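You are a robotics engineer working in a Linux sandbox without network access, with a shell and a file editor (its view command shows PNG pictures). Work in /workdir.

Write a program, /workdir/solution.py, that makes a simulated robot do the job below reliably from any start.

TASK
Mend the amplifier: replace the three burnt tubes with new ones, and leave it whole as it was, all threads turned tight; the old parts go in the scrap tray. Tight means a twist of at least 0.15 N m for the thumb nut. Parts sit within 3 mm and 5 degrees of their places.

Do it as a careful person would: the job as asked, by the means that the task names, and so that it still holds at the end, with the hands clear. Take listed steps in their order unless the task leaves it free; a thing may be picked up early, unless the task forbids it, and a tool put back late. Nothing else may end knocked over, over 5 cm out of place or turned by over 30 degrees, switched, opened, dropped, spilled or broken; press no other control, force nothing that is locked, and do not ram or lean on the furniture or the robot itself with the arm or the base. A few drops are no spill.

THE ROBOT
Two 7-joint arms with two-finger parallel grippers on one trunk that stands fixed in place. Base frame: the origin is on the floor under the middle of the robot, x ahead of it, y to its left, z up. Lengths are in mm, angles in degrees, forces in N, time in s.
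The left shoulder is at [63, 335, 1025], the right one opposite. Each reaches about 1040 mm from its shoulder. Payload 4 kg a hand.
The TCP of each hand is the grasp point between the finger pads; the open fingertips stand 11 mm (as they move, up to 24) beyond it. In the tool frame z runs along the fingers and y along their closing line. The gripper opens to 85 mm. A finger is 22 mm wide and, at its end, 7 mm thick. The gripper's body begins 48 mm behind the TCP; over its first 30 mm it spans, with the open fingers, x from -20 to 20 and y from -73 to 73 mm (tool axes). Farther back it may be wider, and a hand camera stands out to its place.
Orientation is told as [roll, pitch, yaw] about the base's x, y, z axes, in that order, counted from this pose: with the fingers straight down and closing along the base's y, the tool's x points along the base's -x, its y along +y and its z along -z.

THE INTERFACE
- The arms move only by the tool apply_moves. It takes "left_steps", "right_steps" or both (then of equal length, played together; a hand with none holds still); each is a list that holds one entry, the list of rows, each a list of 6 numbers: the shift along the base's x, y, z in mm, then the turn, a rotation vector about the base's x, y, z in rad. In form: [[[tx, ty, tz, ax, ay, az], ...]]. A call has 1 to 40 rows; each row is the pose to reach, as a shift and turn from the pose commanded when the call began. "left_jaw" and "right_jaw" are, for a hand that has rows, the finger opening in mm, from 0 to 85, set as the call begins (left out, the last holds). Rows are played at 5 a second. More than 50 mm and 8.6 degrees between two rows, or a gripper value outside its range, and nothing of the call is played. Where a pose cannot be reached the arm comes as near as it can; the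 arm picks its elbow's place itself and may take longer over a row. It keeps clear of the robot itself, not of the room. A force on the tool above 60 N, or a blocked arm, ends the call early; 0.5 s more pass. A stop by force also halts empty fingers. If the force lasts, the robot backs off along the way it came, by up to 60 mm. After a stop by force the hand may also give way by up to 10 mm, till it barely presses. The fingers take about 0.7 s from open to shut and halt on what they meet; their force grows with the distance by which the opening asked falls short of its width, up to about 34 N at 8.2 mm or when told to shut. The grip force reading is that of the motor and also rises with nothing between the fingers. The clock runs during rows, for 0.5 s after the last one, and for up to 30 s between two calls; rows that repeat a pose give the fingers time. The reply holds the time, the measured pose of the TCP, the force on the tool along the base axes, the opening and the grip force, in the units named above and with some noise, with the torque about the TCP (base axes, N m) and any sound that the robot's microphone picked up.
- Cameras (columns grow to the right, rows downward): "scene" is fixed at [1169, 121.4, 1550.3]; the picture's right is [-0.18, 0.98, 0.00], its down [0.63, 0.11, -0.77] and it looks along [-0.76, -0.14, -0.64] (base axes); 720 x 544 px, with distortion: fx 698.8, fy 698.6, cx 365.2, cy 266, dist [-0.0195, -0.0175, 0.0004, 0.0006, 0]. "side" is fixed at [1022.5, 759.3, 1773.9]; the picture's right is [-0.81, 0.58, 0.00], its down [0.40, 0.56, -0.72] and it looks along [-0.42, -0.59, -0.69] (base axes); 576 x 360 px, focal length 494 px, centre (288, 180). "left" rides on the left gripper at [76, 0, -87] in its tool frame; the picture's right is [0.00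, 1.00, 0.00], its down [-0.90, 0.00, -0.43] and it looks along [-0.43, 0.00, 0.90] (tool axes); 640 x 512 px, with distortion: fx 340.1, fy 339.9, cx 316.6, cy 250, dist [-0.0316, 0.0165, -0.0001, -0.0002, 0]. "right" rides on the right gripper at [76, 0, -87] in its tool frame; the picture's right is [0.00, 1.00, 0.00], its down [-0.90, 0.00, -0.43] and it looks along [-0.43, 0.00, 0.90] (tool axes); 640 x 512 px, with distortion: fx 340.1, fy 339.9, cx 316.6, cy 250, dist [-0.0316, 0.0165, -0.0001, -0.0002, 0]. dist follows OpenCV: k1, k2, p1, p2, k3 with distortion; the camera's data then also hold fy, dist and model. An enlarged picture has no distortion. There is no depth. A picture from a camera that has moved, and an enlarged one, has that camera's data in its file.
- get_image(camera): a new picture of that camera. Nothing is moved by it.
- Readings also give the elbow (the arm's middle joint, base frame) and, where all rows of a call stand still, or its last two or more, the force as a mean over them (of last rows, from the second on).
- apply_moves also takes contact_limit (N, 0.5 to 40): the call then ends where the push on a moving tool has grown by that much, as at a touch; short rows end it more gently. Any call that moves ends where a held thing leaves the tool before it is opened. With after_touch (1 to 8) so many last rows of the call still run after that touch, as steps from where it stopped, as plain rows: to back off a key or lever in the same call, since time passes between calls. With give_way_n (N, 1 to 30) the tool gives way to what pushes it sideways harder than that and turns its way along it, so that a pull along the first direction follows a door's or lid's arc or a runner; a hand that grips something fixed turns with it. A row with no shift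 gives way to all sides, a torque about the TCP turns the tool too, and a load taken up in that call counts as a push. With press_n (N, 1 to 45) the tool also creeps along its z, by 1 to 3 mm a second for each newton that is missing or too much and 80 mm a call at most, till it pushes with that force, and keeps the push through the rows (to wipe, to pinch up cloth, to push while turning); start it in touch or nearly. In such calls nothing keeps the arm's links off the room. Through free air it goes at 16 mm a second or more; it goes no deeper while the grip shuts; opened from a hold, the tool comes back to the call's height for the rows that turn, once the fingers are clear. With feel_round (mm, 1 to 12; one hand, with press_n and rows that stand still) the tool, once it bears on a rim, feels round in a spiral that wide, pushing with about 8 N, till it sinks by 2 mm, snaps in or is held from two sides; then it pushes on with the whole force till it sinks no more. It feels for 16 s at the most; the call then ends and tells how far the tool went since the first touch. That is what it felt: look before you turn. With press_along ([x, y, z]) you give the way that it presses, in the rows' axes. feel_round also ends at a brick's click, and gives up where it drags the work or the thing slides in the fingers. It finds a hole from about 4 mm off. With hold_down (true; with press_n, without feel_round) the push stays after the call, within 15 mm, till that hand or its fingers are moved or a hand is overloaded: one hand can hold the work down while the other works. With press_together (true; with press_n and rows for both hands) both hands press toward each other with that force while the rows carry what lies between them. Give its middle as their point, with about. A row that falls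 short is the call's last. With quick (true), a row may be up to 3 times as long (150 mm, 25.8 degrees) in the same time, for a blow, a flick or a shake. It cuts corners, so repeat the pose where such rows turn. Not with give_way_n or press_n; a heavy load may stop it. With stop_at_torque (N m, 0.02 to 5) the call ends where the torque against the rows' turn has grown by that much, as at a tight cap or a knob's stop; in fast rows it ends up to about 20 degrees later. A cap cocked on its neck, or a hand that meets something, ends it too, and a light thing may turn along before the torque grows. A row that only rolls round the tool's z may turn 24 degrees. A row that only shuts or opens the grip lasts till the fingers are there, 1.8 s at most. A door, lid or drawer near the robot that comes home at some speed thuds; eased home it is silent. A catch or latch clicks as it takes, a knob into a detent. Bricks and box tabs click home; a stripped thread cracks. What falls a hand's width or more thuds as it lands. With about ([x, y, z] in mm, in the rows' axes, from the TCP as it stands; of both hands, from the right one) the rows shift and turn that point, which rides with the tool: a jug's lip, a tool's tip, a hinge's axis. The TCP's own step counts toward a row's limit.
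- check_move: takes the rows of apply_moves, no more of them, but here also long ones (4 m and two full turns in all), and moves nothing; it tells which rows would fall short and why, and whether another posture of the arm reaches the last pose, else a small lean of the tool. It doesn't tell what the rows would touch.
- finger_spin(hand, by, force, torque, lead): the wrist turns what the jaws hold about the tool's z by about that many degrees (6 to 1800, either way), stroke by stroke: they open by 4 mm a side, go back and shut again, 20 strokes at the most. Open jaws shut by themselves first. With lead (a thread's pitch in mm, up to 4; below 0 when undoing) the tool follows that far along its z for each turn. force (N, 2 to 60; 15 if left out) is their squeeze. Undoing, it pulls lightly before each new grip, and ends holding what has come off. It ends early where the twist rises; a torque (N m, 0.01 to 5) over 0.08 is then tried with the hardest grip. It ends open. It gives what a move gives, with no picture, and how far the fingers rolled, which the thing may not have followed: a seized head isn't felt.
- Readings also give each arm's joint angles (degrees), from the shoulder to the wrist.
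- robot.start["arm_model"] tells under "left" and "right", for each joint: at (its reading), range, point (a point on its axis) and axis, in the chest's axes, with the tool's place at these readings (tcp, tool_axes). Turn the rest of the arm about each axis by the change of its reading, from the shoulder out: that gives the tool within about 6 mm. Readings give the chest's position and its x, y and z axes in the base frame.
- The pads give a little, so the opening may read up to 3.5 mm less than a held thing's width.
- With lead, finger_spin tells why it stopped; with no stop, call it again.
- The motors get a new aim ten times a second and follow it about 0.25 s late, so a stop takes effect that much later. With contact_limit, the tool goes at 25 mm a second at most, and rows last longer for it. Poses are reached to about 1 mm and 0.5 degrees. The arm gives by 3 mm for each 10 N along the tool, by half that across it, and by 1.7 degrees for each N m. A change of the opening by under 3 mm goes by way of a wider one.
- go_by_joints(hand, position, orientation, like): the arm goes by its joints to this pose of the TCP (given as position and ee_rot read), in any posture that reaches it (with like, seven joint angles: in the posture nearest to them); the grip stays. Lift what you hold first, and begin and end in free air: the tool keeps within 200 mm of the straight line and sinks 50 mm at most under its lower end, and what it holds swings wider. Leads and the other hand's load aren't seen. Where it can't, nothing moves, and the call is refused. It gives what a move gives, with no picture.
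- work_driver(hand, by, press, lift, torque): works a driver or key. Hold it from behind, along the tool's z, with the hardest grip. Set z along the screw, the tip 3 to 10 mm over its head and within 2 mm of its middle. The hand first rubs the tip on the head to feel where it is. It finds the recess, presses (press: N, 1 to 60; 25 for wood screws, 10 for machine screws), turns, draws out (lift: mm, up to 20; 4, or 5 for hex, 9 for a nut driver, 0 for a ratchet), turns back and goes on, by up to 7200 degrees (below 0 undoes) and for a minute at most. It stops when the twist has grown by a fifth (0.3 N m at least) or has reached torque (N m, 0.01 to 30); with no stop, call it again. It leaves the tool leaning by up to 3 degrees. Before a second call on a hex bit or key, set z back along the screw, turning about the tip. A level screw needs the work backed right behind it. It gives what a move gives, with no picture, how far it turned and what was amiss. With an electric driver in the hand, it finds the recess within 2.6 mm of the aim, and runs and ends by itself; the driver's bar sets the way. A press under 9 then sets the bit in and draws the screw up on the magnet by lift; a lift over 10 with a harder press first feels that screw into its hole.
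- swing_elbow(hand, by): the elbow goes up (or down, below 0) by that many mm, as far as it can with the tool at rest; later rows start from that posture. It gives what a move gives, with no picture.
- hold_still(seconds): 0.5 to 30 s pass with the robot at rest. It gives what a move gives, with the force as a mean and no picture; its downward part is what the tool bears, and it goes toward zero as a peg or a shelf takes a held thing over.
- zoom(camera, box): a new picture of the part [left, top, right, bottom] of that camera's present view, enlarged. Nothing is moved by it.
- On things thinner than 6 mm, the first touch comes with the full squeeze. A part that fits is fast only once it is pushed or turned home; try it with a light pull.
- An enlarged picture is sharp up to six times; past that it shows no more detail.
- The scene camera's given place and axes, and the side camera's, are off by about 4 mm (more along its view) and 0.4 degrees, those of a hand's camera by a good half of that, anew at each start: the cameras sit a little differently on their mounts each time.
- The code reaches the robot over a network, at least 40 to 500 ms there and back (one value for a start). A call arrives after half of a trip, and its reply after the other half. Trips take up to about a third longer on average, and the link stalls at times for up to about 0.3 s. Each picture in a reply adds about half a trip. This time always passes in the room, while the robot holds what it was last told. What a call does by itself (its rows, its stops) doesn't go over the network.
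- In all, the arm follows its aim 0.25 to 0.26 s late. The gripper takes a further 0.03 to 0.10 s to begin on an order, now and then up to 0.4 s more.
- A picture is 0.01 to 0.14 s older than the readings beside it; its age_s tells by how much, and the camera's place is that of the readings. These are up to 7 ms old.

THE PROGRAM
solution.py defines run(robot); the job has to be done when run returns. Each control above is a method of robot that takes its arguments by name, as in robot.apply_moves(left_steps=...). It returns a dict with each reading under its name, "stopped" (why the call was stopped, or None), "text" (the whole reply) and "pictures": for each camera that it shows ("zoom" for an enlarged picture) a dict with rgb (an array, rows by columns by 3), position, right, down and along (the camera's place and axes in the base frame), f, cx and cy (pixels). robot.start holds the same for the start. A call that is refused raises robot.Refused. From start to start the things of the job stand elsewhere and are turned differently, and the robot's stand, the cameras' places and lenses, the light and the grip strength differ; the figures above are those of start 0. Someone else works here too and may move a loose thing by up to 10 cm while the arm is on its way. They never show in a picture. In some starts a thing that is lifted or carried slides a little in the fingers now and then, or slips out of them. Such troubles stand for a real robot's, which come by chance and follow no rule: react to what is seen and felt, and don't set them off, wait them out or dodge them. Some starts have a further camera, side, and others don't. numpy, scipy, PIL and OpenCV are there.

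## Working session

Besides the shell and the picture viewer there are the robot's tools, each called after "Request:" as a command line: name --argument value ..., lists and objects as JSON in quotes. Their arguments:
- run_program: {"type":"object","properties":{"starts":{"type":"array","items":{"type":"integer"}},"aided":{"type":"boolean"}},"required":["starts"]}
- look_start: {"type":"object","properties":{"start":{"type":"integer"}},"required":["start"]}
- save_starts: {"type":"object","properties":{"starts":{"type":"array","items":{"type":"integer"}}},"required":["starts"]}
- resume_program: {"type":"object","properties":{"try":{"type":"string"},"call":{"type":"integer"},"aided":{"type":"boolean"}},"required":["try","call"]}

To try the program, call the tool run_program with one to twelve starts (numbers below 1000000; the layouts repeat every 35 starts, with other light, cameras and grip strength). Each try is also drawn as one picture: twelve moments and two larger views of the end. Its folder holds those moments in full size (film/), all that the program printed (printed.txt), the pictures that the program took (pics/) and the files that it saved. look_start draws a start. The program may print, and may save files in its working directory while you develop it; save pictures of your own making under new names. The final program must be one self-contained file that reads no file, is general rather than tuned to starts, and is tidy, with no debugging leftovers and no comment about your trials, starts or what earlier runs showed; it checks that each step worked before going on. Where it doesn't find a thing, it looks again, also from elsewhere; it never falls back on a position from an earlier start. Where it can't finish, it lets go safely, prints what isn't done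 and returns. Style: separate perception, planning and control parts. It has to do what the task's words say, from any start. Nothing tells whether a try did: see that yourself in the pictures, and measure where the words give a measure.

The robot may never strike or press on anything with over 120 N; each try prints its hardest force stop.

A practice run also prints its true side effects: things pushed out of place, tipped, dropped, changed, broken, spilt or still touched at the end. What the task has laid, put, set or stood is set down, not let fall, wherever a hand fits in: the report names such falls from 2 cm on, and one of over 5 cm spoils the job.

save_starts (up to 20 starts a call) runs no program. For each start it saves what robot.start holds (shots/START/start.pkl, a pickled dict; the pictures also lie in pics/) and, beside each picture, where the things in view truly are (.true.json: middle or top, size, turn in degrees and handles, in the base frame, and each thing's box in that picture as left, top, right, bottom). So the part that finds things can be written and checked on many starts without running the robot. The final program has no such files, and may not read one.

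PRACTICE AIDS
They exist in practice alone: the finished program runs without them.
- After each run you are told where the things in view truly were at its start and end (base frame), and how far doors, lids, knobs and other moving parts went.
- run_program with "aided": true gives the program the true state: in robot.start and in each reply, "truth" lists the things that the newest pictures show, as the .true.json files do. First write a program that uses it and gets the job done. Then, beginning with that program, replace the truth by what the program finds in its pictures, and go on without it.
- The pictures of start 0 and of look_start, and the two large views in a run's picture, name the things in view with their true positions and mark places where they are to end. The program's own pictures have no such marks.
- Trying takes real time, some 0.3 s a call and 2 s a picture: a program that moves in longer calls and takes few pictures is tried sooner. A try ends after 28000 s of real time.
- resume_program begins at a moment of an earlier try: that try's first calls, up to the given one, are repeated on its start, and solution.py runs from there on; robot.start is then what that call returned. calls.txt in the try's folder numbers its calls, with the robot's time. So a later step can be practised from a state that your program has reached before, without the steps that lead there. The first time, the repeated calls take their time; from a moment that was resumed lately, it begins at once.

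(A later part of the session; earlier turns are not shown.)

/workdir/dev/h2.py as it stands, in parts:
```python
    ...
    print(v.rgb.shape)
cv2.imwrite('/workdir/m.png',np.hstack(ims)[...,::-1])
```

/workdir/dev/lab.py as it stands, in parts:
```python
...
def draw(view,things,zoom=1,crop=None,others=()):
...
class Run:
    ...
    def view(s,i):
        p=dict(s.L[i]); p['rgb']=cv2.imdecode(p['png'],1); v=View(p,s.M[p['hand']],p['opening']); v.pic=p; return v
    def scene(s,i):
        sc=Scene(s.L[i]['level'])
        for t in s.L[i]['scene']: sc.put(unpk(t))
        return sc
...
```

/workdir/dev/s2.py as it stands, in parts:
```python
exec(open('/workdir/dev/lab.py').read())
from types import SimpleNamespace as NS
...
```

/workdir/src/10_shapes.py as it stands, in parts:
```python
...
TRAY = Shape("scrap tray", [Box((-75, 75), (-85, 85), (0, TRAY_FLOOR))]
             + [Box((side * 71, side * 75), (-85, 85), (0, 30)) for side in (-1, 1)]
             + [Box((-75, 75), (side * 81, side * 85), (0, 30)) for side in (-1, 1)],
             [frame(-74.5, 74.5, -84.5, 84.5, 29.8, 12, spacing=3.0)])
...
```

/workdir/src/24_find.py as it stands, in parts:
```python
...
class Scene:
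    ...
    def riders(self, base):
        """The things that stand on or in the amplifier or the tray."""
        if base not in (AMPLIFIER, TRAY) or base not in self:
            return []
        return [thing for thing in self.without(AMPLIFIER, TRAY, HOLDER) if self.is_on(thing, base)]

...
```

Request:
run_program --starts '[100,81,85,38,40,43,45,52,53,55]'

```text
start 100: the program ran to its end; ended at 1374 s after 495 calls; force stops 0; side effects: none; picture: runs/019_start100/film.png
truly, at the start (base frame, mm): headphone amplifier middle [576.0, -89.0, 880.0], turned -100.0 degrees; tube guard middle [552.0, -84.0, 938.0], turned -100.0 degrees; tube middle [752.0, 111.0, 839.0], turned 132.0 degrees; tube middle [534.0, 277.0, 837.0], turned 107.0 degrees; tube middle [563.0, 68.0, 810.0], turned -79.0 degrees; tube middle [537.0, -165.0, 879.0], turned -100.0 degrees; thumb nut middle [552.0, -84.0, 951.0], turned -100.0 degrees; burnt tube middle [567.0, -4.0, 892.0], turned -100.0 degrees; burnt tube middle [559.0, -49.0, 890.0], turned -100.0 degrees; burnt tube middle [545.0, -124.0, 879.0], turned -100.0 degrees; tamp scrap top [571.0, -387.0, 804.0], turned -88.0 degrees; tube holder middle [632.0, 166.0, 813.0], turned -76.0 degrees; scrap tray middle [571.0, -387.0, 815.0], turned -88.0 degrees; rechargeable battery middle [768.0, 22.0, 811.0], turned -104.0 degrees
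truly, at the end (base frame, mm): headphone amplifier middle [576.0, -89.0, 880.0], turned -100.0 degrees; tube guard middle [552.0, -85.0, 938.0], turned -100.0 degrees; tube middle [567.0, -4.0, 892.0], turned 166.0 degrees; tube middle [558.0, -49.0, 890.0], turned 7.0 degrees; tube middle [545.0, -124.0, 879.0], turned 154.0 degrees; tube middle [537.0, -165.0, 879.0], turned -100.0 degrees; thumb nut middle [552.0, -84.0, 951.0], turned -127.0 degrees; burnt tube middle [619.0, -409.0, 820.0], turned 0.0 degrees; burnt tube middle [520.0, -375.0, 819.0], turned 4.0 degrees; burnt tube middle [549.0, -328.0, 815.0], turned 77.0 degrees; tamp scrap top [571.0, -387.0, 804.0], turned -88.0 degrees; scrap tray middle [571.0, -387.0, 815.0], turned -88.0 degrees; sponge middle [770.0, 580.0, 816.0], turned 180.0 degrees
truly, parts that move: test rig power switch turns from 0 (shut) to 24 (open) degrees: -0 at the start, -0 to -0 on the way, -0 at the end; test rig test button slides from 0 (shut) to 3 (open) mm: -0 at the start, -0 to -0 on the way, -0 at the end; test rig stop button slides from 0 (shut) to 3 (open) mm: -0 at the start, -0 to -0 on the way, -0 at the end; battery tester test button slides from 0 (shut) to 3 (open) mm: -0 at the start, -0 to -0 on the way, -0 at the end; tester cradle contact spring slides from 0 (shut) to 2 (open) mm: -0 at the start, -0 to -0 on the way, -0 at the end
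The amplifier is mended.

start 81: the program ran to its end; ended at 1328 s after 464 calls; force stops 0; side effects: none; picture: runs/019_start81/film.png
truly, at the start (base frame, mm): headphone amplifier middle [634.0, -30.0, 880.0], turned -89.0 degrees; tube guard middle [610.0, -30.0, 938.0], turned -89.0 degrees; tube middle [594.0, 168.0, 822.0], turned -133.0 degrees; tube middle [592.0, 207.0, 837.0], turned -78.0 degrees; tube middle [722.0, 240.0, 826.0], turned 41.0 degrees; tube middle [611.0, -112.0, 879.0], turned -89.0 degrees; thumb nut middle [610.0, -30.0, 951.0], turned -89.0 degrees; burnt tube middle [609.0, 52.0, 892.0], turned -89.0 degrees; burnt tube middle [610.0, 6.0, 890.0], turned -89.0 degrees; burnt tube middle [610.0, -70.0, 879.0], turned -89.0 degrees; tamp scrap top [654.0, -321.0, 804.0], turned -95.0 degrees; tube holder middle [655.0, 215.0, 813.0], turned -90.0 degrees
truly, at the end (base frame, mm): headphone amplifier middle [634.0, -30.0, 880.0], turned -89.0 degrees; tube guard middle [610.0, -31.0, 938.0], turned -89.0 degrees; tube middle [609.0, 52.0, 892.0], turned -2.0 degrees; tube middle [610.0, 6.0, 890.0], turned -122.0 degrees; tube middle [610.0, -70.0, 879.0], turned 161.0 degrees; tube middle [611.0, -112.0, 879.0], turned -89.0 degrees; thumb nut middle [610.0, -30.0, 951.0], turned -120.0 degrees; burnt tube middle [646.0, -372.0, 820.0], turned -100.0 degrees; burnt tube middle [641.0, -268.0, 819.0], turned 78.0 degrees; burnt tube middle [641.0, -327.0, 815.0], turned -93.0 degrees; tamp scrap top [655.0, -321.0, 804.0], turned -95.0 degrees; scrap tray middle [655.0, -321.0, 815.0], turned -95.0 degrees
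truly, parts that move: test rig power switch turns from 0 (shut) to 24 (open) degrees: -0 at the start, -0 to -0 on the way, -0 at the end; test rig test button slides from 0 (shut) to 3 (open) mm: -0 at the start, -0 to -0 on the way, -0 at the end; battery tester test button slides from 0 (shut) to 3 (open) mm: -0 at the start, -0 to -0 on the way, -0 at the end; tester cradle contact spring slides from 0 (shut) to 2 (open) mm: -0 at the start, -0 to -0 on the way, -0 at the end
The amplifier is mended.

start 85: the program ran to its end; ended at 1300 s after 461 calls; force stops 0; side effects: none; picture: runs/019_start85/film.png
truly, at the start (base frame, mm): headphone amplifier middle [623.0, -131.0, 880.0], turned -87.0 degrees; tube guard middle [599.0, -133.0, 938.0], turned -87.0 degrees; tube middle [560.0, 144.0, 815.0], turned 87.0 degrees; tube middle [698.0, 254.0, 837.0], turned 44.0 degrees; tube middle [630.0, 225.0, 826.0], turned 165.0 degrees; tube middle [603.0, -215.0, 879.0], turned -87.0 degrees; thumb nut middle [599.0, -133.0, 951.0], turned -87.0 degrees; burnt tube middle [594.0, -51.0, 892.0], turned -87.0 degrees; burnt tube middle [597.0, -97.0, 890.0], turned -87.0 degrees; burnt tube middle [601.0, -173.0, 879.0], turned -87.0 degrees; tamp scrap top [624.0, -396.0, 804.0], turned -99.0 degrees; tube holder middle [662.0, 109.0, 813.0], turned -93.0 degrees
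truly, at the end (base frame, mm): headphone amplifier middle [623.0, -131.0, 880.0], turned -87.0 degrees; tube guard middle [599.0, -133.0, 938.0], turned -87.0 degrees; tube middle [594.0, -51.0, 892.0], turned -164.0 degrees; tube middle [597.0, -97.0, 890.0], turned 31.0 degrees; tube middle [601.0, -173.0, 879.0], turned -163.0 degrees; tube middle [603.0, -215.0, 879.0], turned -87.0 degrees; thumb nut middle [599.0, -133.0, 951.0], turned 63.0 degrees; burnt tube middle [669.0, -425.0, 820.0], turned -10.0 degrees; burnt tube middle [607.0, -364.0, 819.0], turned 81.0 degrees; burnt tube middle [595.0, -425.0, 814.0], turned 171.0 degrees; tamp scrap top [624.0, -396.0, 804.0], turned -99.0 degrees; scrap tray middle [624.0, -396.0, 815.0], turned -99.0 degrees
truly, parts that move: test rig power switch turns from 0 (shut) to 24 (open) degrees: -0 at the start, -0 to -0 on the way, -0 at the end; battery tester test button slides from 0 (shut) to 3 (open) mm: -0 at the start, -0 to -0 on the way, -0 at the end; tester cradle contact spring slides from 0 (shut) to 2 (open) mm: -0 at the start, -0 to -0 on the way, -0 at the end
The amplifier is mended.

start 38: the program ran to its end; ended at 1360 s after 457 calls; force stops 0; side effects: none; picture: runs/019_start38/film.png
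truly, at the start (base frame, mm): headphone amplifier middle [580.0, -150.0, 880.0], turned -91.0 degrees; tube guard middle [556.0, -150.0, 938.0], turned -91.0 degrees; tube middle [512.0, 139.0, 839.0], turned -40.0 degrees; tube middle [681.0, 248.0, 837.0], turned -120.0 degrees; tube middle [563.0, 248.0, 826.0], turned -36.0 degrees; tube middle [554.0, -232.0, 879.0], turned -91.0 degrees; thumb nut middle [556.0, -150.0, 951.0], turned -91.0 degrees; burnt tube middle [558.0, -68.0, 892.0], turned -91.0 degrees; burnt tube middle [557.0, -114.0, 890.0], turned -91.0 degrees; burnt tube middle [555.0, -190.0, 879.0], turned -91.0 degrees; tamp scrap top [596.0, -427.0, 804.0], turned -93.0 degrees; tube holder middle [609.0, 104.0, 813.0], turned -88.0 degrees
truly, at the end (base frame, mm): headphone amplifier middle [579.0, -150.0, 880.0], turned -91.0 degrees; tube guard middle [556.0, -150.0, 938.0], turned -91.0 degrees; tube middle [558.0, -68.0, 892.0], turned 168.0 degrees; tube middle [556.0, -114.0, 890.0], turned -152.0 degrees; tube middle [554.0, -190.0, 879.0], turned 7.0 degrees; tube middle [553.0, -232.0, 879.0], turned -91.0 degrees; thumb nut middle [555.0, -150.0, 951.0], turned -4.0 degrees; burnt tube middle [651.0, -451.0, 819.0], turned -11.0 degrees; burnt tube middle [538.0, -446.0, 819.0], turned -4.0 degrees; burnt tube middle [619.0, -441.0, 815.0], turned -2.0 degrees; tamp scrap top [596.0, -427.0, 804.0], turned -93.0 degrees; scrap tray middle [596.0, -427.0, 815.0], turned -93.0 degrees; sponge middle [770.0, 530.0, 816.0], turned 180.0 degrees; memory stick middle [742.0, -395.0, 807.0], turned -88.0 degrees
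truly, parts that move: test rig test button slides from 0 (shut) to 3 (open) mm: -0 at the start, -0 to -0 on the way, -0 at the end; test rig power switch turns from 0 (shut) to 24 (open) degrees: -0 at the start, -0 to -0 on the way, -0 at the end; test rig stop button slides from 0 (shut) to 3 (open) mm: -0 at the start, -0 to -0 on the way, -0 at the end; battery tester test button slides from 0 (shut) to 3 (open) mm: -0 at the start, -0 to -0 on the way, -0 at the end; tester cradle contact spring slides from 0 (shut) to 2 (open) mm: -0 at the start, -0 to -0 on the way, -0 at the end
The amplifier is mended.

start 40: the program ran to its end; ended at 1304 s after 443 calls; force stops 0; side effects: none; picture: runs/019_start40/film.png
truly, at the start (base frame, mm): headphone amplifier middle [643.0, -88.0, 880.0], turned -85.0 degrees; tube guard middle [620.0, -90.0, 938.0], turned -85.0 degrees; tube middle [623.0, 123.0, 853.0], turned 118.0 degrees; tube middle [714.0, 297.0, 837.0], turned -65.0 degrees; tube middle [784.0, -72.0, 826.0], turned -123.0 degrees; tube middle [627.0, -172.0, 879.0], turned -85.0 degrees; thumb nut middle [620.0, -90.0, 951.0], turned -85.0 degrees; burnt tube middle [612.0, -9.0, 892.0], turned -85.0 degrees; burnt tube middle [616.0, -55.0, 890.0], turned -85.0 degrees; burnt tube middle [623.0, -130.0, 879.0], turned -85.0 degrees; tamp scrap top [666.0, -366.0, 804.0], turned -102.0 degrees; tube holder middle [634.0, 162.0, 813.0], turned -78.0 degrees
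truly, at the end (base frame, mm): headphone amplifier middle [643.0, -88.0, 880.0], turned -85.0 degrees; tube guard middle [620.0, -90.0, 938.0], turned -85.0 degrees; tube middle [612.0, -9.0, 892.0], turned -42.0 degrees; tube middle [616.0, -55.0, 890.0], turned -180.0 degrees; tube middle [623.0, -130.0, 879.0], turned -86.0 degrees; tube middle [627.0, -172.0, 879.0], turned -85.0 degrees; thumb nut middle [619.0, -90.0, 951.0], turned 58.0 degrees; burnt tube middle [658.0, -417.0, 820.0], turned 87.0 degrees; burnt tube middle [642.0, -318.0, 818.0], turned 93.0 degrees; burnt tube middle [651.0, -376.0, 814.0], turned -100.0 degrees; tamp scrap top [666.0, -366.0, 804.0], turned -102.0 degrees; scrap tray middle [666.0, -366.0, 815.0], turned -102.0 degrees
truly, parts that move: battery tester test button slides from 0 (shut) to 3 (open) mm: -0 at the start, -0 to -0 on the way, -0 at the end; tester cradle contact spring slides from 0 (shut) to 2 (open) mm: -0 at the start, -0 to -0 on the way, -0 at the end
The amplifier is mended.

start 43: the program ran to its end; ended at 1357 s after 449 calls; force stops 0; side effects: none; picture: runs/019_start43/film.png
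truly, at the start (base frame, mm): headphone amplifier middle [628.0, -141.0, 880.0], turned -87.0 degrees; tube guard middle [604.0, -142.0, 938.0], turned -87.0 degrees; tube middle [748.0, -32.0, 839.0], turned 160.0 degrees; tube middle [575.0, 52.0, 837.0], turned -64.0 degrees; tube middle [737.0, 228.0, 826.0], turned 0.0 degrees; tube middle [609.0, -224.0, 879.0], turned -87.0 degrees; thumb nut middle [604.0, -142.0, 951.0], turned -87.0 degrees; burnt tube middle [599.0, -60.0, 892.0], turned -87.0 degrees; burnt tube middle [601.0, -106.0, 890.0], turned -87.0 degrees; burnt tube middle [606.0, -182.0, 879.0], turned -87.0 degrees; tamp scrap top [660.0, -392.0, 804.0], turned -91.0 degrees; tube holder middle [694.0, 109.0, 813.0], turned -90.0 degrees; scrap tray middle [660.0, -392.0, 815.0], turned -91.0 degrees
truly, at the end (base frame, mm): headphone amplifier middle [627.0, -141.0, 880.0], turned -87.0 degrees; tube guard middle [603.0, -142.0, 938.0], turned -87.0 degrees; tube middle [599.0, -60.0, 892.0], turned -121.0 degrees; tube middle [601.0, -106.0, 890.0], turned -167.0 degrees; tube middle [606.0, -182.0, 879.0], turned 3.0 degrees; tube middle [608.0, -224.0, 879.0], turned -87.0 degrees; thumb nut middle [604.0, -142.0, 951.0], turned 57.0 degrees; burnt tube middle [701.0, -395.0, 820.0], turned 178.0 degrees; burnt tube middle [604.0, -407.0, 819.0], turned 23.0 degrees; burnt tube middle [630.0, -346.0, 814.0], turned 89.0 degrees; tamp scrap top [661.0, -392.0, 804.0], turned -91.0 degrees; scrap tray middle [661.0, -392.0, 815.0], turned -91.0 degrees
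truly, parts that move: test rig power switch turns from 0 (shut) to 24 (open) degrees: -0 at the start, -0 to -0 on the way, -0 at the end; battery tester test button slides from 0 (shut) to 3 (open) mm: -0 at the start, -0 to -0 on the way, -0 at the end; tester cradle contact spring slides from 0 (shut) to 2 (open) mm: -0 at the start, -0 to -0 on the way, -0 at the end
The amplifier is mended.

start 45: the program ran to its end; ended at 1176 s after 439 calls; force stops 0; side effects: none; picture: runs/019_start45/film.png
truly, at the start (base frame, mm): headphone amplifier middle [684.0, -111.0, 880.0], turned -79.0 degrees; tube guard middle [660.0, -115.0, 938.0], turned -79.0 degrees; tube middle [653.0, 281.0, 839.0], turned -65.0 degrees; tube middle [589.0, 78.0, 837.0], turned -58.0 degrees; tube middle [708.0, 110.0, 826.0], turned 18.0 degrees; tube middle [676.0, -196.0, 879.0], turned -79.0 degrees; thumb nut middle [660.0, -115.0, 951.0], turned -79.0 degrees; burnt tube middle [645.0, -35.0, 892.0], turned -79.0 degrees; burnt tube middle [654.0, -80.0, 890.0], turned -79.0 degrees; burnt tube middle [668.0, -154.0, 879.0], turned -79.0 degrees; tamp scrap top [696.0, -395.0, 804.0], turned -88.0 degrees; scrap tray middle [696.0, -395.0, 815.0], turned -88.0 degrees
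truly, at the end (base frame, mm): headphone amplifier middle [684.0, -111.0, 880.0], turned -79.0 degrees; tube guard middle [660.0, -115.0, 938.0], turned -79.0 degrees; tube middle [645.0, -35.0, 892.0], turned 6.0 degrees; tube middle [653.0, -80.0, 890.0], turned 13.0 degrees; tube middle [668.0, -154.0, 879.0], turned 89.0 degrees; tube middle [676.0, -196.0, 879.0], turned -79.0 degrees; thumb nut middle [660.0, -115.0, 951.0], turned 93.0 degrees; burnt tube middle [650.0, -378.0, 820.0], turned 5.0 degrees; burnt tube middle [747.0, -397.0, 819.0], turned -8.0 degrees; burnt tube middle [689.0, -437.0, 815.0], turned 93.0 degrees; tamp scrap top [696.0, -395.0, 804.0], turned -88.0 degrees; scrap tray middle [696.0, -395.0, 815.0], turned -88.0 degrees
truly, parts that move: battery tester test button slides from 0 (shut) to 3 (open) mm: -0 at the start, -0 to -0 on the way, -0 at the end; tester cradle contact spring slides from 0 (shut) to 2 (open) mm: -0 at the start, -0 to -0 on the way, -0 at the end; test rig power switch turns from 0 (shut) to 24 (open) degrees: -0 at the start, -0 to -0 on the way, -0 at the end
The amplifier is mended.

start 52: the program ran to its end; ended at 1282 s after 460 calls; force stops 0; side effects: none; picture: runs/019_start52/film.png
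truly, at the start (base frame, mm): headphone amplifier middle [568.0, -147.0, 880.0], turned -93.0 degrees; tube guard middle [544.0, -146.0, 938.0], turned -93.0 degrees; tube middle [715.0, 120.0, 839.0], turned -15.0 degrees; tube middle [628.0, 46.0, 851.0], turned -99.0 degrees; tube middle [508.0, 83.0, 826.0], turned -97.0 degrees; tube middle [540.0, -228.0, 879.0], turned -93.0 degrees; thumb nut middle [544.0, -146.0, 951.0], turned -93.0 degrees; burnt tube middle [548.0, -64.0, 892.0], turned -93.0 degrees; burnt tube middle [546.0, -110.0, 890.0], turned -93.0 degrees; burnt tube middle [542.0, -186.0, 879.0], turned -93.0 degrees; tamp scrap top [608.0, -425.0, 804.0], turned -97.0 degrees; tube holder middle [616.0, 122.0, 813.0], turned -76.0 degrees
truly, at the end (base frame, mm): headphone amplifier middle [568.0, -147.0, 880.0], turned -93.0 degrees; tube guard middle [544.0, -147.0, 938.0], turned -92.0 degrees; tube middle [548.0, -64.0, 892.0], turned 27.0 degrees; tube middle [546.0, -110.0, 890.0], turned -147.0 degrees; tube middle [542.0, -186.0, 879.0], turned -31.0 degrees; tube middle [540.0, -228.0, 879.0], turned -93.0 degrees; thumb nut middle [544.0, -146.0, 951.0], turned 60.0 degrees; burnt tube middle [550.0, -444.0, 819.0], turned -16.0 degrees; burnt tube middle [663.0, -451.0, 818.0], turned 6.0 degrees; burnt tube middle [604.0, -462.0, 814.0], turned 173.0 degrees; tamp scrap top [608.0, -425.0, 804.0], turned -97.0 degrees; scrap tray middle [608.0, -425.0, 815.0], turned -97.0 degrees; sponge middle [770.0, 530.0, 816.0], turned 180.0 degrees; memory stick middle [742.0, -395.0, 807.0], turned -88.0 degrees
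truly, parts that move: test rig power switch turns from 0 (shut) to 24 (open) degrees: -0 at the start, -0 to -0 on the way, -0 at the end; test rig test button slides from 0 (shut) to 3 (open) mm: -0 at the start, -0 to -0 on the way, -0 at the end; test rig stop button slides from 0 (shut) to 3 (open) mm: -0 at the start, -0 to -0 on the way, -0 at the end; battery tester test button slides from 0 (shut) to 3 (open) mm: -0 at the start, -0 to -0 on the way, -0 at the end; tester cradle contact spring slides from 0 (shut) to 2 (open) mm: -0 at the start, -0 to -0 on the way, -0 at the end
The amplifier is mended.

start 53: the program ran to its end; ended at 1195 s after 447 calls; force stops 0; side effects: none; picture: runs/019_start53/film.png
truly, at the start (base frame, mm): headphone amplifier middle [632.0, -97.0, 880.0], turned -79.0 degrees; tube guard middle [609.0, -102.0, 938.0], turned -79.0 degrees; tube middle [583.0, 159.0, 839.0], turned 100.0 degrees; tube middle [648.0, 314.0, 837.0], turned -173.0 degrees; tube middle [726.0, 112.0, 826.0], turned 121.0 degrees; tube middle [624.0, -182.0, 879.0], turned -79.0 degrees; thumb nut middle [609.0, -102.0, 951.0], turned -79.0 degrees; burnt tube middle [593.0, -21.0, 892.0], turned -79.0 degrees; burnt tube middle [602.0, -67.0, 890.0], turned -79.0 degrees; burnt tube middle [616.0, -141.0, 879.0], turned -79.0 degrees; tamp scrap top [591.0, -385.0, 804.0], turned -90.0 degrees; scrap tray middle [591.0, -385.0, 815.0], turned -90.0 degrees
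truly, at the end (base frame, mm): headphone amplifier middle [632.0, -97.0, 880.0], turned -79.0 degrees; tube guard middle [608.0, -102.0, 938.0], turned -79.0 degrees; tube middle [593.0, -21.0, 892.0], turned 131.0 degrees; tube middle [602.0, -67.0, 890.0], turned -132.0 degrees; tube middle [616.0, -141.0, 879.0], turned -168.0 degrees; tube middle [624.0, -182.0, 879.0], turned -79.0 degrees; thumb nut middle [609.0, -102.0, 951.0], turned 78.0 degrees; burnt tube middle [523.0, -377.0, 819.0], turned 172.0 degrees; burnt tube middle [584.0, -429.0, 819.0], turned 83.0 degrees; burnt tube middle [563.0, -360.0, 815.0], turned -1.0 degrees; tamp scrap top [579.0, -382.0, 804.0], turned -86.0 degrees; scrap tray middle [579.0, -382.0, 815.0], turned -86.0 degrees
truly, parts that move: test rig power switch turns from 0 (shut) to 24 (open) degrees: -0 at the start, -0 to -0 on the way, -0 at the end; test rig test button slides from 0 (shut) to 3 (open) mm: -0 at the start, -0 to -0 on the way, -0 at the end; battery tester test button slides from 0 (shut) to 3 (open) mm: -0 at the start, -0 to -0 on the way, -0 at the end; tester cradle contact spring slides from 0 (shut) to 2 (open) mm: -0 at the start, -0 to -0 on the way, -0 at the end
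The amplifier is mended.

start 55: the program ran to its end; ended at 1272 s after 444 calls; force stops 0; side effects: none; picture: runs/019_start55/film.png
truly, at the start (base frame, mm): headphone amplifier middle [604.0, -157.0, 880.0], turned -87.0 degrees; tube guard middle [580.0, -158.0, 938.0], turned -87.0 degrees; tube middle [683.0, 37.0, 839.0], turned 124.0 degrees; tube middle [536.0, 252.0, 837.0], turned 38.0 degrees; tube middle [546.0, 31.0, 826.0], turned 144.0 degrees; tube middle [584.0, -240.0, 879.0], turned -87.0 degrees; thumb nut middle [580.0, -158.0, 951.0], turned -87.0 degrees; burnt tube middle [575.0, -76.0, 892.0], turned -87.0 degrees; burnt tube middle [578.0, -122.0, 890.0], turned -87.0 degrees; burnt tube middle [582.0, -198.0, 879.0], turned -87.0 degrees; tamp scrap top [584.0, -429.0, 804.0], turned -98.0 degrees; tube holder middle [570.0, 146.0, 813.0], turned -93.0 degrees; scrap tray middle [584.0, -429.0, 815.0], turned -98.0 degrees; rechargeable battery middle [745.0, 34.0, 811.0], turned -90.0 degrees
truly, at the end (base frame, mm): headphone amplifier middle [603.0, -157.0, 880.0], turned -87.0 degrees; tube guard middle [580.0, -157.0, 938.0], turned -87.0 degrees; tube middle [575.0, -76.0, 892.0], turned 127.0 degrees; tube middle [578.0, -122.0, 890.0], turned 101.0 degrees; tube middle [582.0, -198.0, 879.0], turned -61.0 degrees; tube middle [584.0, -240.0, 879.0], turned -87.0 degrees; thumb nut middle [579.0, -158.0, 951.0], turned 61.0 degrees; burnt tube middle [630.0, -461.0, 820.0], turned -9.0 degrees; burnt tube middle [595.0, -382.0, 819.0], turned -85.0 degrees; burnt tube middle [557.0, -453.0, 815.0], turned 172.0 degrees; tamp scrap top [584.0, -429.0, 804.0], turned -98.0 degrees; scrap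 tray middle [584.0, -429.0, 815.0], turned -98.0 degrees; memory stick middle [742.0, -395.0, 807.0], turned -88.0 degrees
truly, parts that move: test rig power switch turns from 0 (shut) to 24 (open) degrees: -0 at the start, -0 to -0 on the way, -0 at the end; test rig test button slides from 0 (shut) to 3 (open) mm: -0 at the start, -0 to -0 on the way, -0 at the end; test rig stop button slides from 0 (shut) to 3 (open) mm: -0 at the start, -0 to -0 on the way, -0 at the end; battery tester test button slides from 0 (shut) to 3 (open) mm: -0 at the start, -0 to -0 on the way, -0 at the end; tester cradle contact spring slides from 0 (shut) to 2 (open) mm: -0 at the start, -0 to -0 on the way, -0 at the end
The amplifier is mended.
```

```bash
cd /workdir && for d in runs/019_*; do echo "== $d"; grep -h "TROUBLE\|FAILED\|CHECK\|SHORT\|JUMP\|heard\|END" $d/log.txt | cut -c1-260; done
```

```text
== runs/019_start100
471    apply_moves right ['heard: pop']  [567.6  -7.  958.8] 28.7
536    apply_moves right ['heard: pop']  [557.8 -46.9 955.9] 26.9
613    apply_moves left ['heard: pop']  [ 543.1 -126.2  934.4] 20.6
732    apply_moves left ['heard: snap'] stopped in row 11 (left hand): the force on the tool changed by as much as was asked; the commanded pose now l [557.3 -47.  924. ] 26.7
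814    apply_moves left ['heard: snap'] stopped in row 12 (left hand): the force on the tool changed by as much as was asked; the commanded pose now l [565.   -5.1 928.2] 28.8
987    apply_moves left ['heard: snap'] stopped in row 12 (left hand): the force on the tool changed by as much as was asked; the commanded pose now l [ 526.  -120.8  898. ] 20.6
998    hold_still left ['heard: pop']  [ 526.2 -121.4  900.3] 20.6
1003    apply_moves left ['heard: snap'] stopped in row 10 (left hand): the force on the tool changed by as much as was asked; the commanded pose now l [ 526.1 -120.9  897.7] 20.6
1007    apply_moves left ['heard: pop']  [ 524.9 -121.4  927.3] 20.6
1019    apply_moves left ['heard: snap'] stopped in row 12 (left hand): the force on the tool changed by as much as was asked; the commanded pose now l [ 526.  -120.9  897.8] 20.6
1374 END cpu 205.52135566299998
== runs/019_start38
24   JUMP right [ -35.    20.8   -7.6   70.1    2.6   89.3 -161.9]
24   CHECK right hand would fall short: row 16 (row 16: joint 6 at its end (1 is at the shoulder); short by 5.0 mm and 107.0 degrees; another posture of the arm reaches the last pose)
521    apply_moves right ['heard: pop']  [558.1 -68.9 960.6] 29.0
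584    apply_moves right ['heard: pop']  [ 559.  -113.6  954.4] 25.8
649    apply_moves right ['heard: pop']  [ 555.8 -190.5  934.4] 20.8
752    apply_moves left ['heard: snap'] stopped in row 13 (left hand): the force on the tool changed by as much as was asked; the commanded pose now l [555.9 -70.2 928.4] 28.6
852    apply_moves left ['heard: snap'] stopped in row 12 (left hand): the force on the tool changed by as much as was asked; the commanded pose now l [ 556.6 -111.8  924. ] 25.9
977    apply_moves right ['heard: snap']  [ 553.9 -192.3  900.4] 20.8
1360 END cpu 123.848979274
== runs/019_start40
507    apply_moves right ['heard: pop']  [612.1 -10.9 961.1] 28.1
566    apply_moves right ['heard: pop']  [615.  -52.4 924.1] 25.9
635    apply_moves right ['heard: pop']  [ 622.2 -133.6  935.3] 20.1
749    apply_moves left ['heard: snap']  [615.1 -52.4 925.1] 26.6
847    apply_moves left ['heard: snap'] stopped in row 12 (left hand): the force on the tool changed by as much as was asked; the commanded pose now l [609.2 -10.8 929.1] 28.5
946    apply_moves right ['heard: snap'] stopped in row 13 (right hand): the force on the tool changed by as much as was asked; the commanded pose now  [ 621.6 -132.   902.4] 20.4
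1304 END cpu 121.111117737
== runs/019_start43
26   JUMP right [ -34.1   20.6   -6.6   70.5    2.6   88.9 -162.2]
26   CHECK right hand would fall short: row 16 (row 16: joint 6 at its end (1 is at the shoulder); short by 5.0 mm and 101.0 degrees; another posture of the arm reaches the last pose)
542    apply_moves right ['heard: pop']  [600.3 -63.8 926.4] 28.9
607    apply_moves right ['heard: pop']  [ 600.3 -103.5  955.7] 25.8
678    apply_moves right ['heard: pop']  [ 605.  -185.2  934.2] 20.4
789    apply_moves right ['heard: snap'] stopped in row 12 (right hand): the force on the tool changed by as much as was asked; the commanded pose now  [ 601.9 -104.   924.8] 26.9
888    apply_moves right ['heard: snap'] stopped in row 13 (right hand): the force on the tool changed by as much as was asked; the commanded pose now  [598.2 -62.1 928. ] 28.4
997    apply_moves left ['the left tool went since the first touch: [-0.5, 1.0, -0.9]', 'heard: snap'] stopped in row 2 (left hand): it sank and bears again, or is held from two sides; the commanded pose is now th [ 588.7 -181.8  899.3] 20.6
1357 END cpu 130.71018814599998
== runs/019_start45
432    apply_moves right ['heard: pop']  [644.6 -37.4 926.9] 28.7
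486    apply_moves right ['heard: pop']  [652.3 -75.7 954.9] 25.8
553    apply_moves right ['heard: pop']  [ 668.6 -157.3  932.8] 20.7
645    apply_moves left ['heard: snap'] stopped in row 12 (left hand): the force on the tool changed by as much as was asked; the commanded pose now l [654.3 -76.1 922.7] 26.9
730    apply_moves left ['heard: snap'] stopped in row 12 (left hand): the force on the tool changed by as much as was asked; the commanded pose now l [645.9 -32.  928.4] 28.4
835    apply_moves right ['the right tool went since the first touch: [-2.0, -3.0, -6.8]', 'heard: snap'] stopped in row 2 (right hand): it sank and bears again, or is held from two sides; the commanded pose is now t [ 667.4 -156.3  901.5] 20.5
1176 END cpu 122.98626865600001
== runs/019_start52
23   JUMP right [ -34.8   20.7   -7.4   70.2    2.8   89.1 -162. ]
23   CHECK right hand would fall short: row 16 (row 16: joint 6 at its end (1 is at the shoulder); short by 5.0 mm and 104.0 degrees; another posture of the arm reaches the last pose)
497    apply_moves right ['heard: pop']  [549.1 -67.2 960.9] 29.0
558    apply_moves right ['heard: pop']  [ 547.4 -109.3  955.6] 26.2
622    apply_moves right ['heard: pop']  [ 541.2 -188.6  934.6] 20.5
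728    apply_moves left ['heard: snap'] stopped in row 12 (left hand): the force on the tool changed by as much as was asked; the commanded pose now l [546.  -65.3 928.9] 28.6
801    apply_moves left ['heard: snap'] stopped in row 13 (left hand): the force on the tool changed by as much as was asked; the commanded pose now l [ 546.3 -107.7  923.9] 26.8
918    apply_moves right ['heard: snap'] stopped in row 12 (right hand): the force on the tool changed by as much as was asked; the commanded pose now  [ 541.3 -188.7  902.1] 20.4
1282 END cpu 120.613469024
== runs/019_start53
468    apply_moves right ['heard: pop']  [596.1 -24.4 961.1] 28.8
520    apply_moves right ['heard: pop']  [599.7 -63.3 924.6] 25.8
583    apply_moves right ['heard: pop']  [ 614.5 -144.5  934. ] 20.7
678    apply_moves left ['heard: snap'] stopped in row 12 (left hand): the force on the tool changed by as much as was asked; the commanded pose now l [591.9 -23.2 930.1] 27.9
750    apply_moves left ['heard: snap'] stopped in row 12 (left hand): the force on the tool changed by as much as was asked; the commanded pose now l [602.4 -64.9 925.3] 26.8
862    apply_moves right ['heard: snap'] stopped in row 13 (right hand): the force on the tool changed by as much as was asked; the commanded pose now  [ 615.  -145.2  902.3] 20.9
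1195 END cpu 129.496137036
== runs/019_start55
26   JUMP right [ -34.1   20.8   -6.7   70.2    2.6   89.2 -162.1]
26   CHECK right hand would fall short: row 16 (row 16: joint 6 at its end (1 is at the shoulder); short by 5.0 mm and 108.0 degrees; another posture of the arm reaches the last pose)
510    apply_moves right ['heard: pop']  [576.6 -77.1 926.7] 28.8
572    apply_moves right ['heard: pop']  [ 577.  -118.3  923.4] 26.8
638    apply_moves right ['heard: pop']  [ 581.1 -199.6  933.8] 20.3
740    apply_moves left ['heard: snap'] stopped in row 12 (left hand): the force on the tool changed by as much as was asked; the commanded pose now l [ 577.3 -118.2  923.1] 26.8
833    apply_moves right ['heard: snap'] stopped in row 13 (right hand): the force on the tool changed by as much as was asked; the commanded pose now  [574.7 -78.2 927.2] 28.3
913    apply_moves right ['heard: snap'] stopped in row 13 (right hand): the force on the tool changed by as much as was asked; the commanded pose now  [ 581.2 -199.9  900.5] 20.7
1272 END cpu 123.31547870200001
== runs/019_start81
25   JUMP right [ -34.2   20.5   -6.5   70.4    2.4   88.9 -161.8]
518    apply_moves right ['heard: pop']  [609.5  47.1 959.5] 27.9
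577    apply_moves right ['heard: pop']  [607.8   7.9 956.1] 26.8
643    apply_moves right ['heard: pop']  [612.5 -69.5 935.2] 20.5
740    apply_moves left ['heard: snap'] stopped in row 13 (left hand): the force on the tool changed by as much as was asked; the commanded pose now l [609.1   7.7 924.3] 26.8
849    apply_moves left ['heard: snap'] stopped in row 11 (left hand): the force on the tool changed by as much as was asked; the commanded pose now l [608.6 -70.3 901.9] 20.8
983    apply_moves left ['heard: snap'] stopped in row 12 (left hand): the force on the tool changed by as much as was asked; the commanded pose now l [607.8  66.2 920. ] 28.7
1328 END cpu 190.372100888
== runs/019_start85
479    apply_moves right ['heard: pop']  [595.3 -52.1 961. ] 28.9
543    apply_moves right ['heard: pop']  [595.9 -91.8 956.7] 25.9
605    apply_moves right ['heard: pop']  [ 599.7 -174.8  933.6] 20.3
712    apply_moves left ['heard: snap']  [596.7 -93.5 925.5] 26.6
830    apply_moves right ['heard: snap'] stopped in row 8 (right hand): the force on the tool changed by as much as was asked; the commanded pose now l [ 599.2 -175.9  901.7] 20.4
938    apply_moves left ['heard: snap'] stopped in row 13 (left hand): the force on the tool changed by as much as was asked; the commanded pose now l [593.5 -35.6 917.3] 28.4
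1300 END cpu 158.330145274
```

```bash
cd /workdir && cut -c1-230 runs/019_start53/log.txt | sed -n 1,75p
```

```text
0 STEP find the amplifier
37  calibrate 4 <guard [ 608.9 -102.4  942.5] tilt0 b11.1 s0.53 > [-0.2 -0.3 -1.3] [0.02, -0.01, 0.01]
44  calibrate 4 <guard [ 608.6 -102.5  940.1] tilt0 b10.9 s0.53 > [-0.2 -1.3  1.4] [-0.04, -0.04, -0.0]
120  calibrate 4 <guard [ 609.2 -101.2  938.1] tilt0 b11.0 s0.68 > [ 1.8 -0.7 -1. ] [-0.02, 0.15, 0.15]
120  find#28 3s scrap tray <scrap tray [ 588.  -386.7  816.4] tilt0 b0.0 s0.53 >
120  find#28 12s tube holder <tube holder [654.7 164.4 814. ] tilt0 b-0.0 s0.69 >
120  find#28 2s new rectifier tube <new rectifier tube [582.7 158.2 840.9] tilt0 b-0.0 s0.57 >
120  find#28 2s new power tube <new power tube [648.1 313.4 838.8] tilt0 b0.0 s0.57 >
120  find#28 2s new preamp tube <new preamp tube [726.2 111.1 827.5] tilt0 b-0.0 s0.45 >
120 STEP take off the thumb nut
120  plan 2s thumb nut 14 arm-1 lean0 c0.0+2.1 jaw42 tilt0
162  confirm#28 <thumb nut [ 608.9 -102.4  952.6] tilt0 b10.9 s0.55 > moved [0.3 0.1 0. ]
169  at thumb nut right [ 609.  -101.4  970.8] [  18.   43.   -9.   57.    6.   80. -135.]
249    finger_spin right ['fingers rolled: -1030.0']  [ 608.7 -102.   975. ] 35.1
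320    finger_spin right ['fingers rolled: -720.0']  [ 608.7 -101.8  976.4] 35.1
373    finger_spin right ['fingers rolled: -540.0'] it has come off its thread and is still held [ 608.8 -102.7  982.8] 22.9
385  inhand#29 <thumb nut [550.2  87.4 887.8] tilt0 b-104.4 s0.42 > foot [ 0.2 -0.2  0.2] ang0.0 prior 
385  over thumb nut right [550.2  87.3 827.7] tilt0 c2.4 jaw42 op22.9 [ 35.  54. -15.  48.  12.  79.  29.]
397  lowered [-0.2 -0.2  0.1]
397  release thumb nut [-0.2 -0.2  0.1] [-0.6  0.7  0.1]
400 STEP take off the guard
400  plan 1s guard 2 arm-1 lean15 c2.1+0.1 jaw70 tilt15
405  confirm#30 <guard [ 608.2 -102.8  940. ] tilt0 b11.0 s0.44 > moved [-0.4 -0.3 -0. ]
412  at guard right [ 613.6 -129.9  950.2] [ -1.  45. -28.  64.   4.  72.  81.]
419  confirm#31 <amplifier [630.9 -98.3 881.5] tilt0 b11.0 s0.45 > moved [-0.3 -0.2 -0. ]
419  inhand#32 <guard [678.6 -89.7 935.4] tilt0 b3.9 s0.33 > foot [-0.1 -0.1  0.3] ang0.1 prior 
419  over guard right [ 680.7 -116.5  914.4] tilt15 c0.7 jaw70 op51.8 [  4.  53. -25.  46.   5.  79.  75.]
429  lowered [-0.3 -0.2 -0. ]
429  release guard [-0.2 -0.2  0.1] [-0.5 -0.7 -0.3]
432 STEP tell which preamp tube is burnt
447  cap new second preamp tube 28.0
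447  cap burnt preamp tube 173.83333333333334
447 STEP scrap the burnt rectifier tube
447  plan 4s burnt rectifier tube 48 arm-1 lean20 c0.3+0.5 jaw47 tilt20
456  confirm#35 <amplifier [631.4 -98.2 881.5] tilt0 b10.9 s0.46 > moved [0.4 0.1 0. ]
464  at burnt rectifier tube right [595.9 -25.2 928.6] [ 20.  53.   0.  48. -19.  86. -67.]
468    apply_moves right ['heard: pop']  [596.1 -24.4 961.1] 28.8
474  confirm#36 <scrap tray [ 588.9 -394.1  816.4] tilt0 b-0.0 s0.59 > moved [ 0.9 -7.4  0. ]
474  inhand#37 <burnt rectifier tube [ 542.5 -372.4  907.9] tilt62 b89.9 s0.37 > foot [-0.  -0.2  0.2] ang0.1 prior 
474  over burnt rectifier tube right [ 543.7 -350.   852.8] tilt43 c1.5 jaw47 op28.8 [  35.   45.   24.   82.   23.   75. -102.]
487  lowered [-0.6 -0.2 -0.8]
487  release burnt rectifier tube [-0.8 -0.1 -0.9] [ 0.8 -0.4  0.1]
499  find#40 4s burnt rectifier tube <burnt rectifier tube [ 651.5 -334.7  820. ] tilt90 b-89.2 s0.18 >
499 STEP scrap the burnt power tube
499  plan 5s burnt power tube 48 arm-1 lean20 c0.3+0.5 jaw45 tilt20
513  confirm#40 <amplifier [630.9 -97.9 881.5] tilt0 b10.9 s0.47 > moved [-0.4  0.3 -0. ]
519  at burnt power tube right [600.  -63.6 924.8] [ 26.  50. -25.  59.  38.  83.  65.]
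520    apply_moves right ['heard: pop']  [599.7 -63.3 924.6] 25.8
530  confirm#41 <scrap tray [ 588.  -394.1  816.4] tilt0 b0.0 s0.32 > moved [-0.9  0.  -0. ]
530  inhand#42 <burnt power tube [ 599.2 -440.3  911.9] tilt53 b-179.8 s0.46 > foot [ 0.4 -0.3  0.2] ang0.1 prior 
530  over burnt power tube right [ 574.5 -440.4  858.9] tilt32 c1.1 jaw45 op25.8 [-29.  21. -15. 115. -16.  14.  31.]
542  lowered [ 0.5  0.3 -1.1]
542  release burnt power tube [ 0.5  0.6 -1.1] [ 0.1 -0.3 -0.2]
556  find#45 4s burnt rectifier tube <burnt rectifier tube [ 488.3 -331.   820.9] tilt92 b-89.8 s0.23 > <burnt rectifier tube [ 639.2 -451.   820.9] tilt94 b1.3 s0.20 > <burnt rectifier tube [ 651.7 -334.7  820.6] tilt90 b-89.2 s0
556  find#45 2s burnt power tube <burnt power tube [ 593.4 -431.5  820. ] tilt92 b-175.8 s0.49 >
556 STEP scrap the burnt preamp tube
556  plan 5s burnt preamp tube 48 arm-1 lean20 c0.3+1.0 jaw39 tilt20
574  confirm#45 <amplifier [631.2 -97.8 881.5] tilt0 b11.0 s0.36 > moved [ 0.3  0.1 -0. ]
579  at burnt preamp tube right [ 615.2 -144.9  902.4] [ 18.  38.  15.  84. -34.  54. -97.]
583    apply_moves right ['heard: pop']  [ 614.5 -144.5  934. ] 20.7
588  confirm#46 <scrap tray [ 588.7 -394.   816.4] tilt0 b0.0 s0.48 > moved [0.7 0.  0. ]
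588  inhand#47 <burnt preamp tube [ 565.4 -367.3  902. ] tilt60 b90.1 s0.40 > foot [ 1.1 -0.2 -1.6] ang2.2 prior 
588  over burnt preamp tube right [ 565.5 -346.5  833.3] tilt44 c3.6 jaw39 op20.7 [  40.   46.   34.   85.   18.   66. -112.]
600  lowered [0.3 0.3 1.4]
600  release burnt preamp tube [0.2 0.2 1.6] [ 1.2 -0.2  0.1]
612  find#50 4s burnt rectifier tube <burnt rectifier tube [ 486.6 -348.5  821.2] tilt92 b91.2 s0.21 >
612  find#50 3s burnt power tube <burnt power tube [ 574.3 -430.7  819. ] tilt88 b7.4 s0.30 > <burnt power tube [ 519.4 -352.3  842.7] tilt0 b0.0 s0.21 > <burnt power tube [ 596.  -397.8  821.1] tilt90 b8.8 s0.14 >
612  find#50 3s burnt preamp tube <burnt preamp tube [ 509.4 -290.6  816.3] tilt92 b3.9 s0.27 > <burnt preamp tube [ 640.6 -440.5  816.9] tilt90 b93.3 s0.19 >
612 STEP put in the new rectifier tube
641  find#53 1s new rectifier tube <new rectifier tube [583.3 158.2 840.6] tilt0 b0.0 s0.61 >
641  plan 1s new rectifier tube 1 arm1 lean12 c0.0+0.0 jaw47 tilt12
641  plan 1s new rectifier tube 1 arm1 lean12 c0.0+0.0 jaw47 tilt12
653  confirm#53 <new rectifier tube [583.1 158.3 840.6] tilt0 b0.0 s0.55 > moved [-0.1  0.1 -0. ]
660  at new rectifier tube left [581.9 157.3 877.1] [  6.  39. -26.  91.  32.  48. 119.]
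669  confirm#54 <amplifier [631.2 -98.1 881.5] tilt0 b11.0 s0.60 > moved [ 0.  -0.4  0. ]
```

```bash
cd /workdir && cat > dev/v1.py <<'E'
exec(open('/workdir/dev/lab.py').read())
r=Run(sys.argv[1]); ims=[]
for i in map(int,sys.argv[2:]):
    v=r.view(i); sc=r.scene(i)
    things=[sc[TRAY]]+sc.riders(TRAY)
    im=draw(v,things); cv2.putText(im,f"{i} t={r.L[i]['t']:.0f}",(5,20),0,0.7,(255,255,0),2); ims.append(cv2.resize(im,(560,448)))
while len(ims)%3: ims.append(ims[0]*0)
cv2.imwrite('/workdir/m.png',np.vstack([np.hstack(ims[k:k+3]) for k in range(0,len(ims),3)])[...,::-1])
E
python dev/v1.py 019_start53 36 38 39 41 43 44 46 48 49
```

```text
(no output)
```

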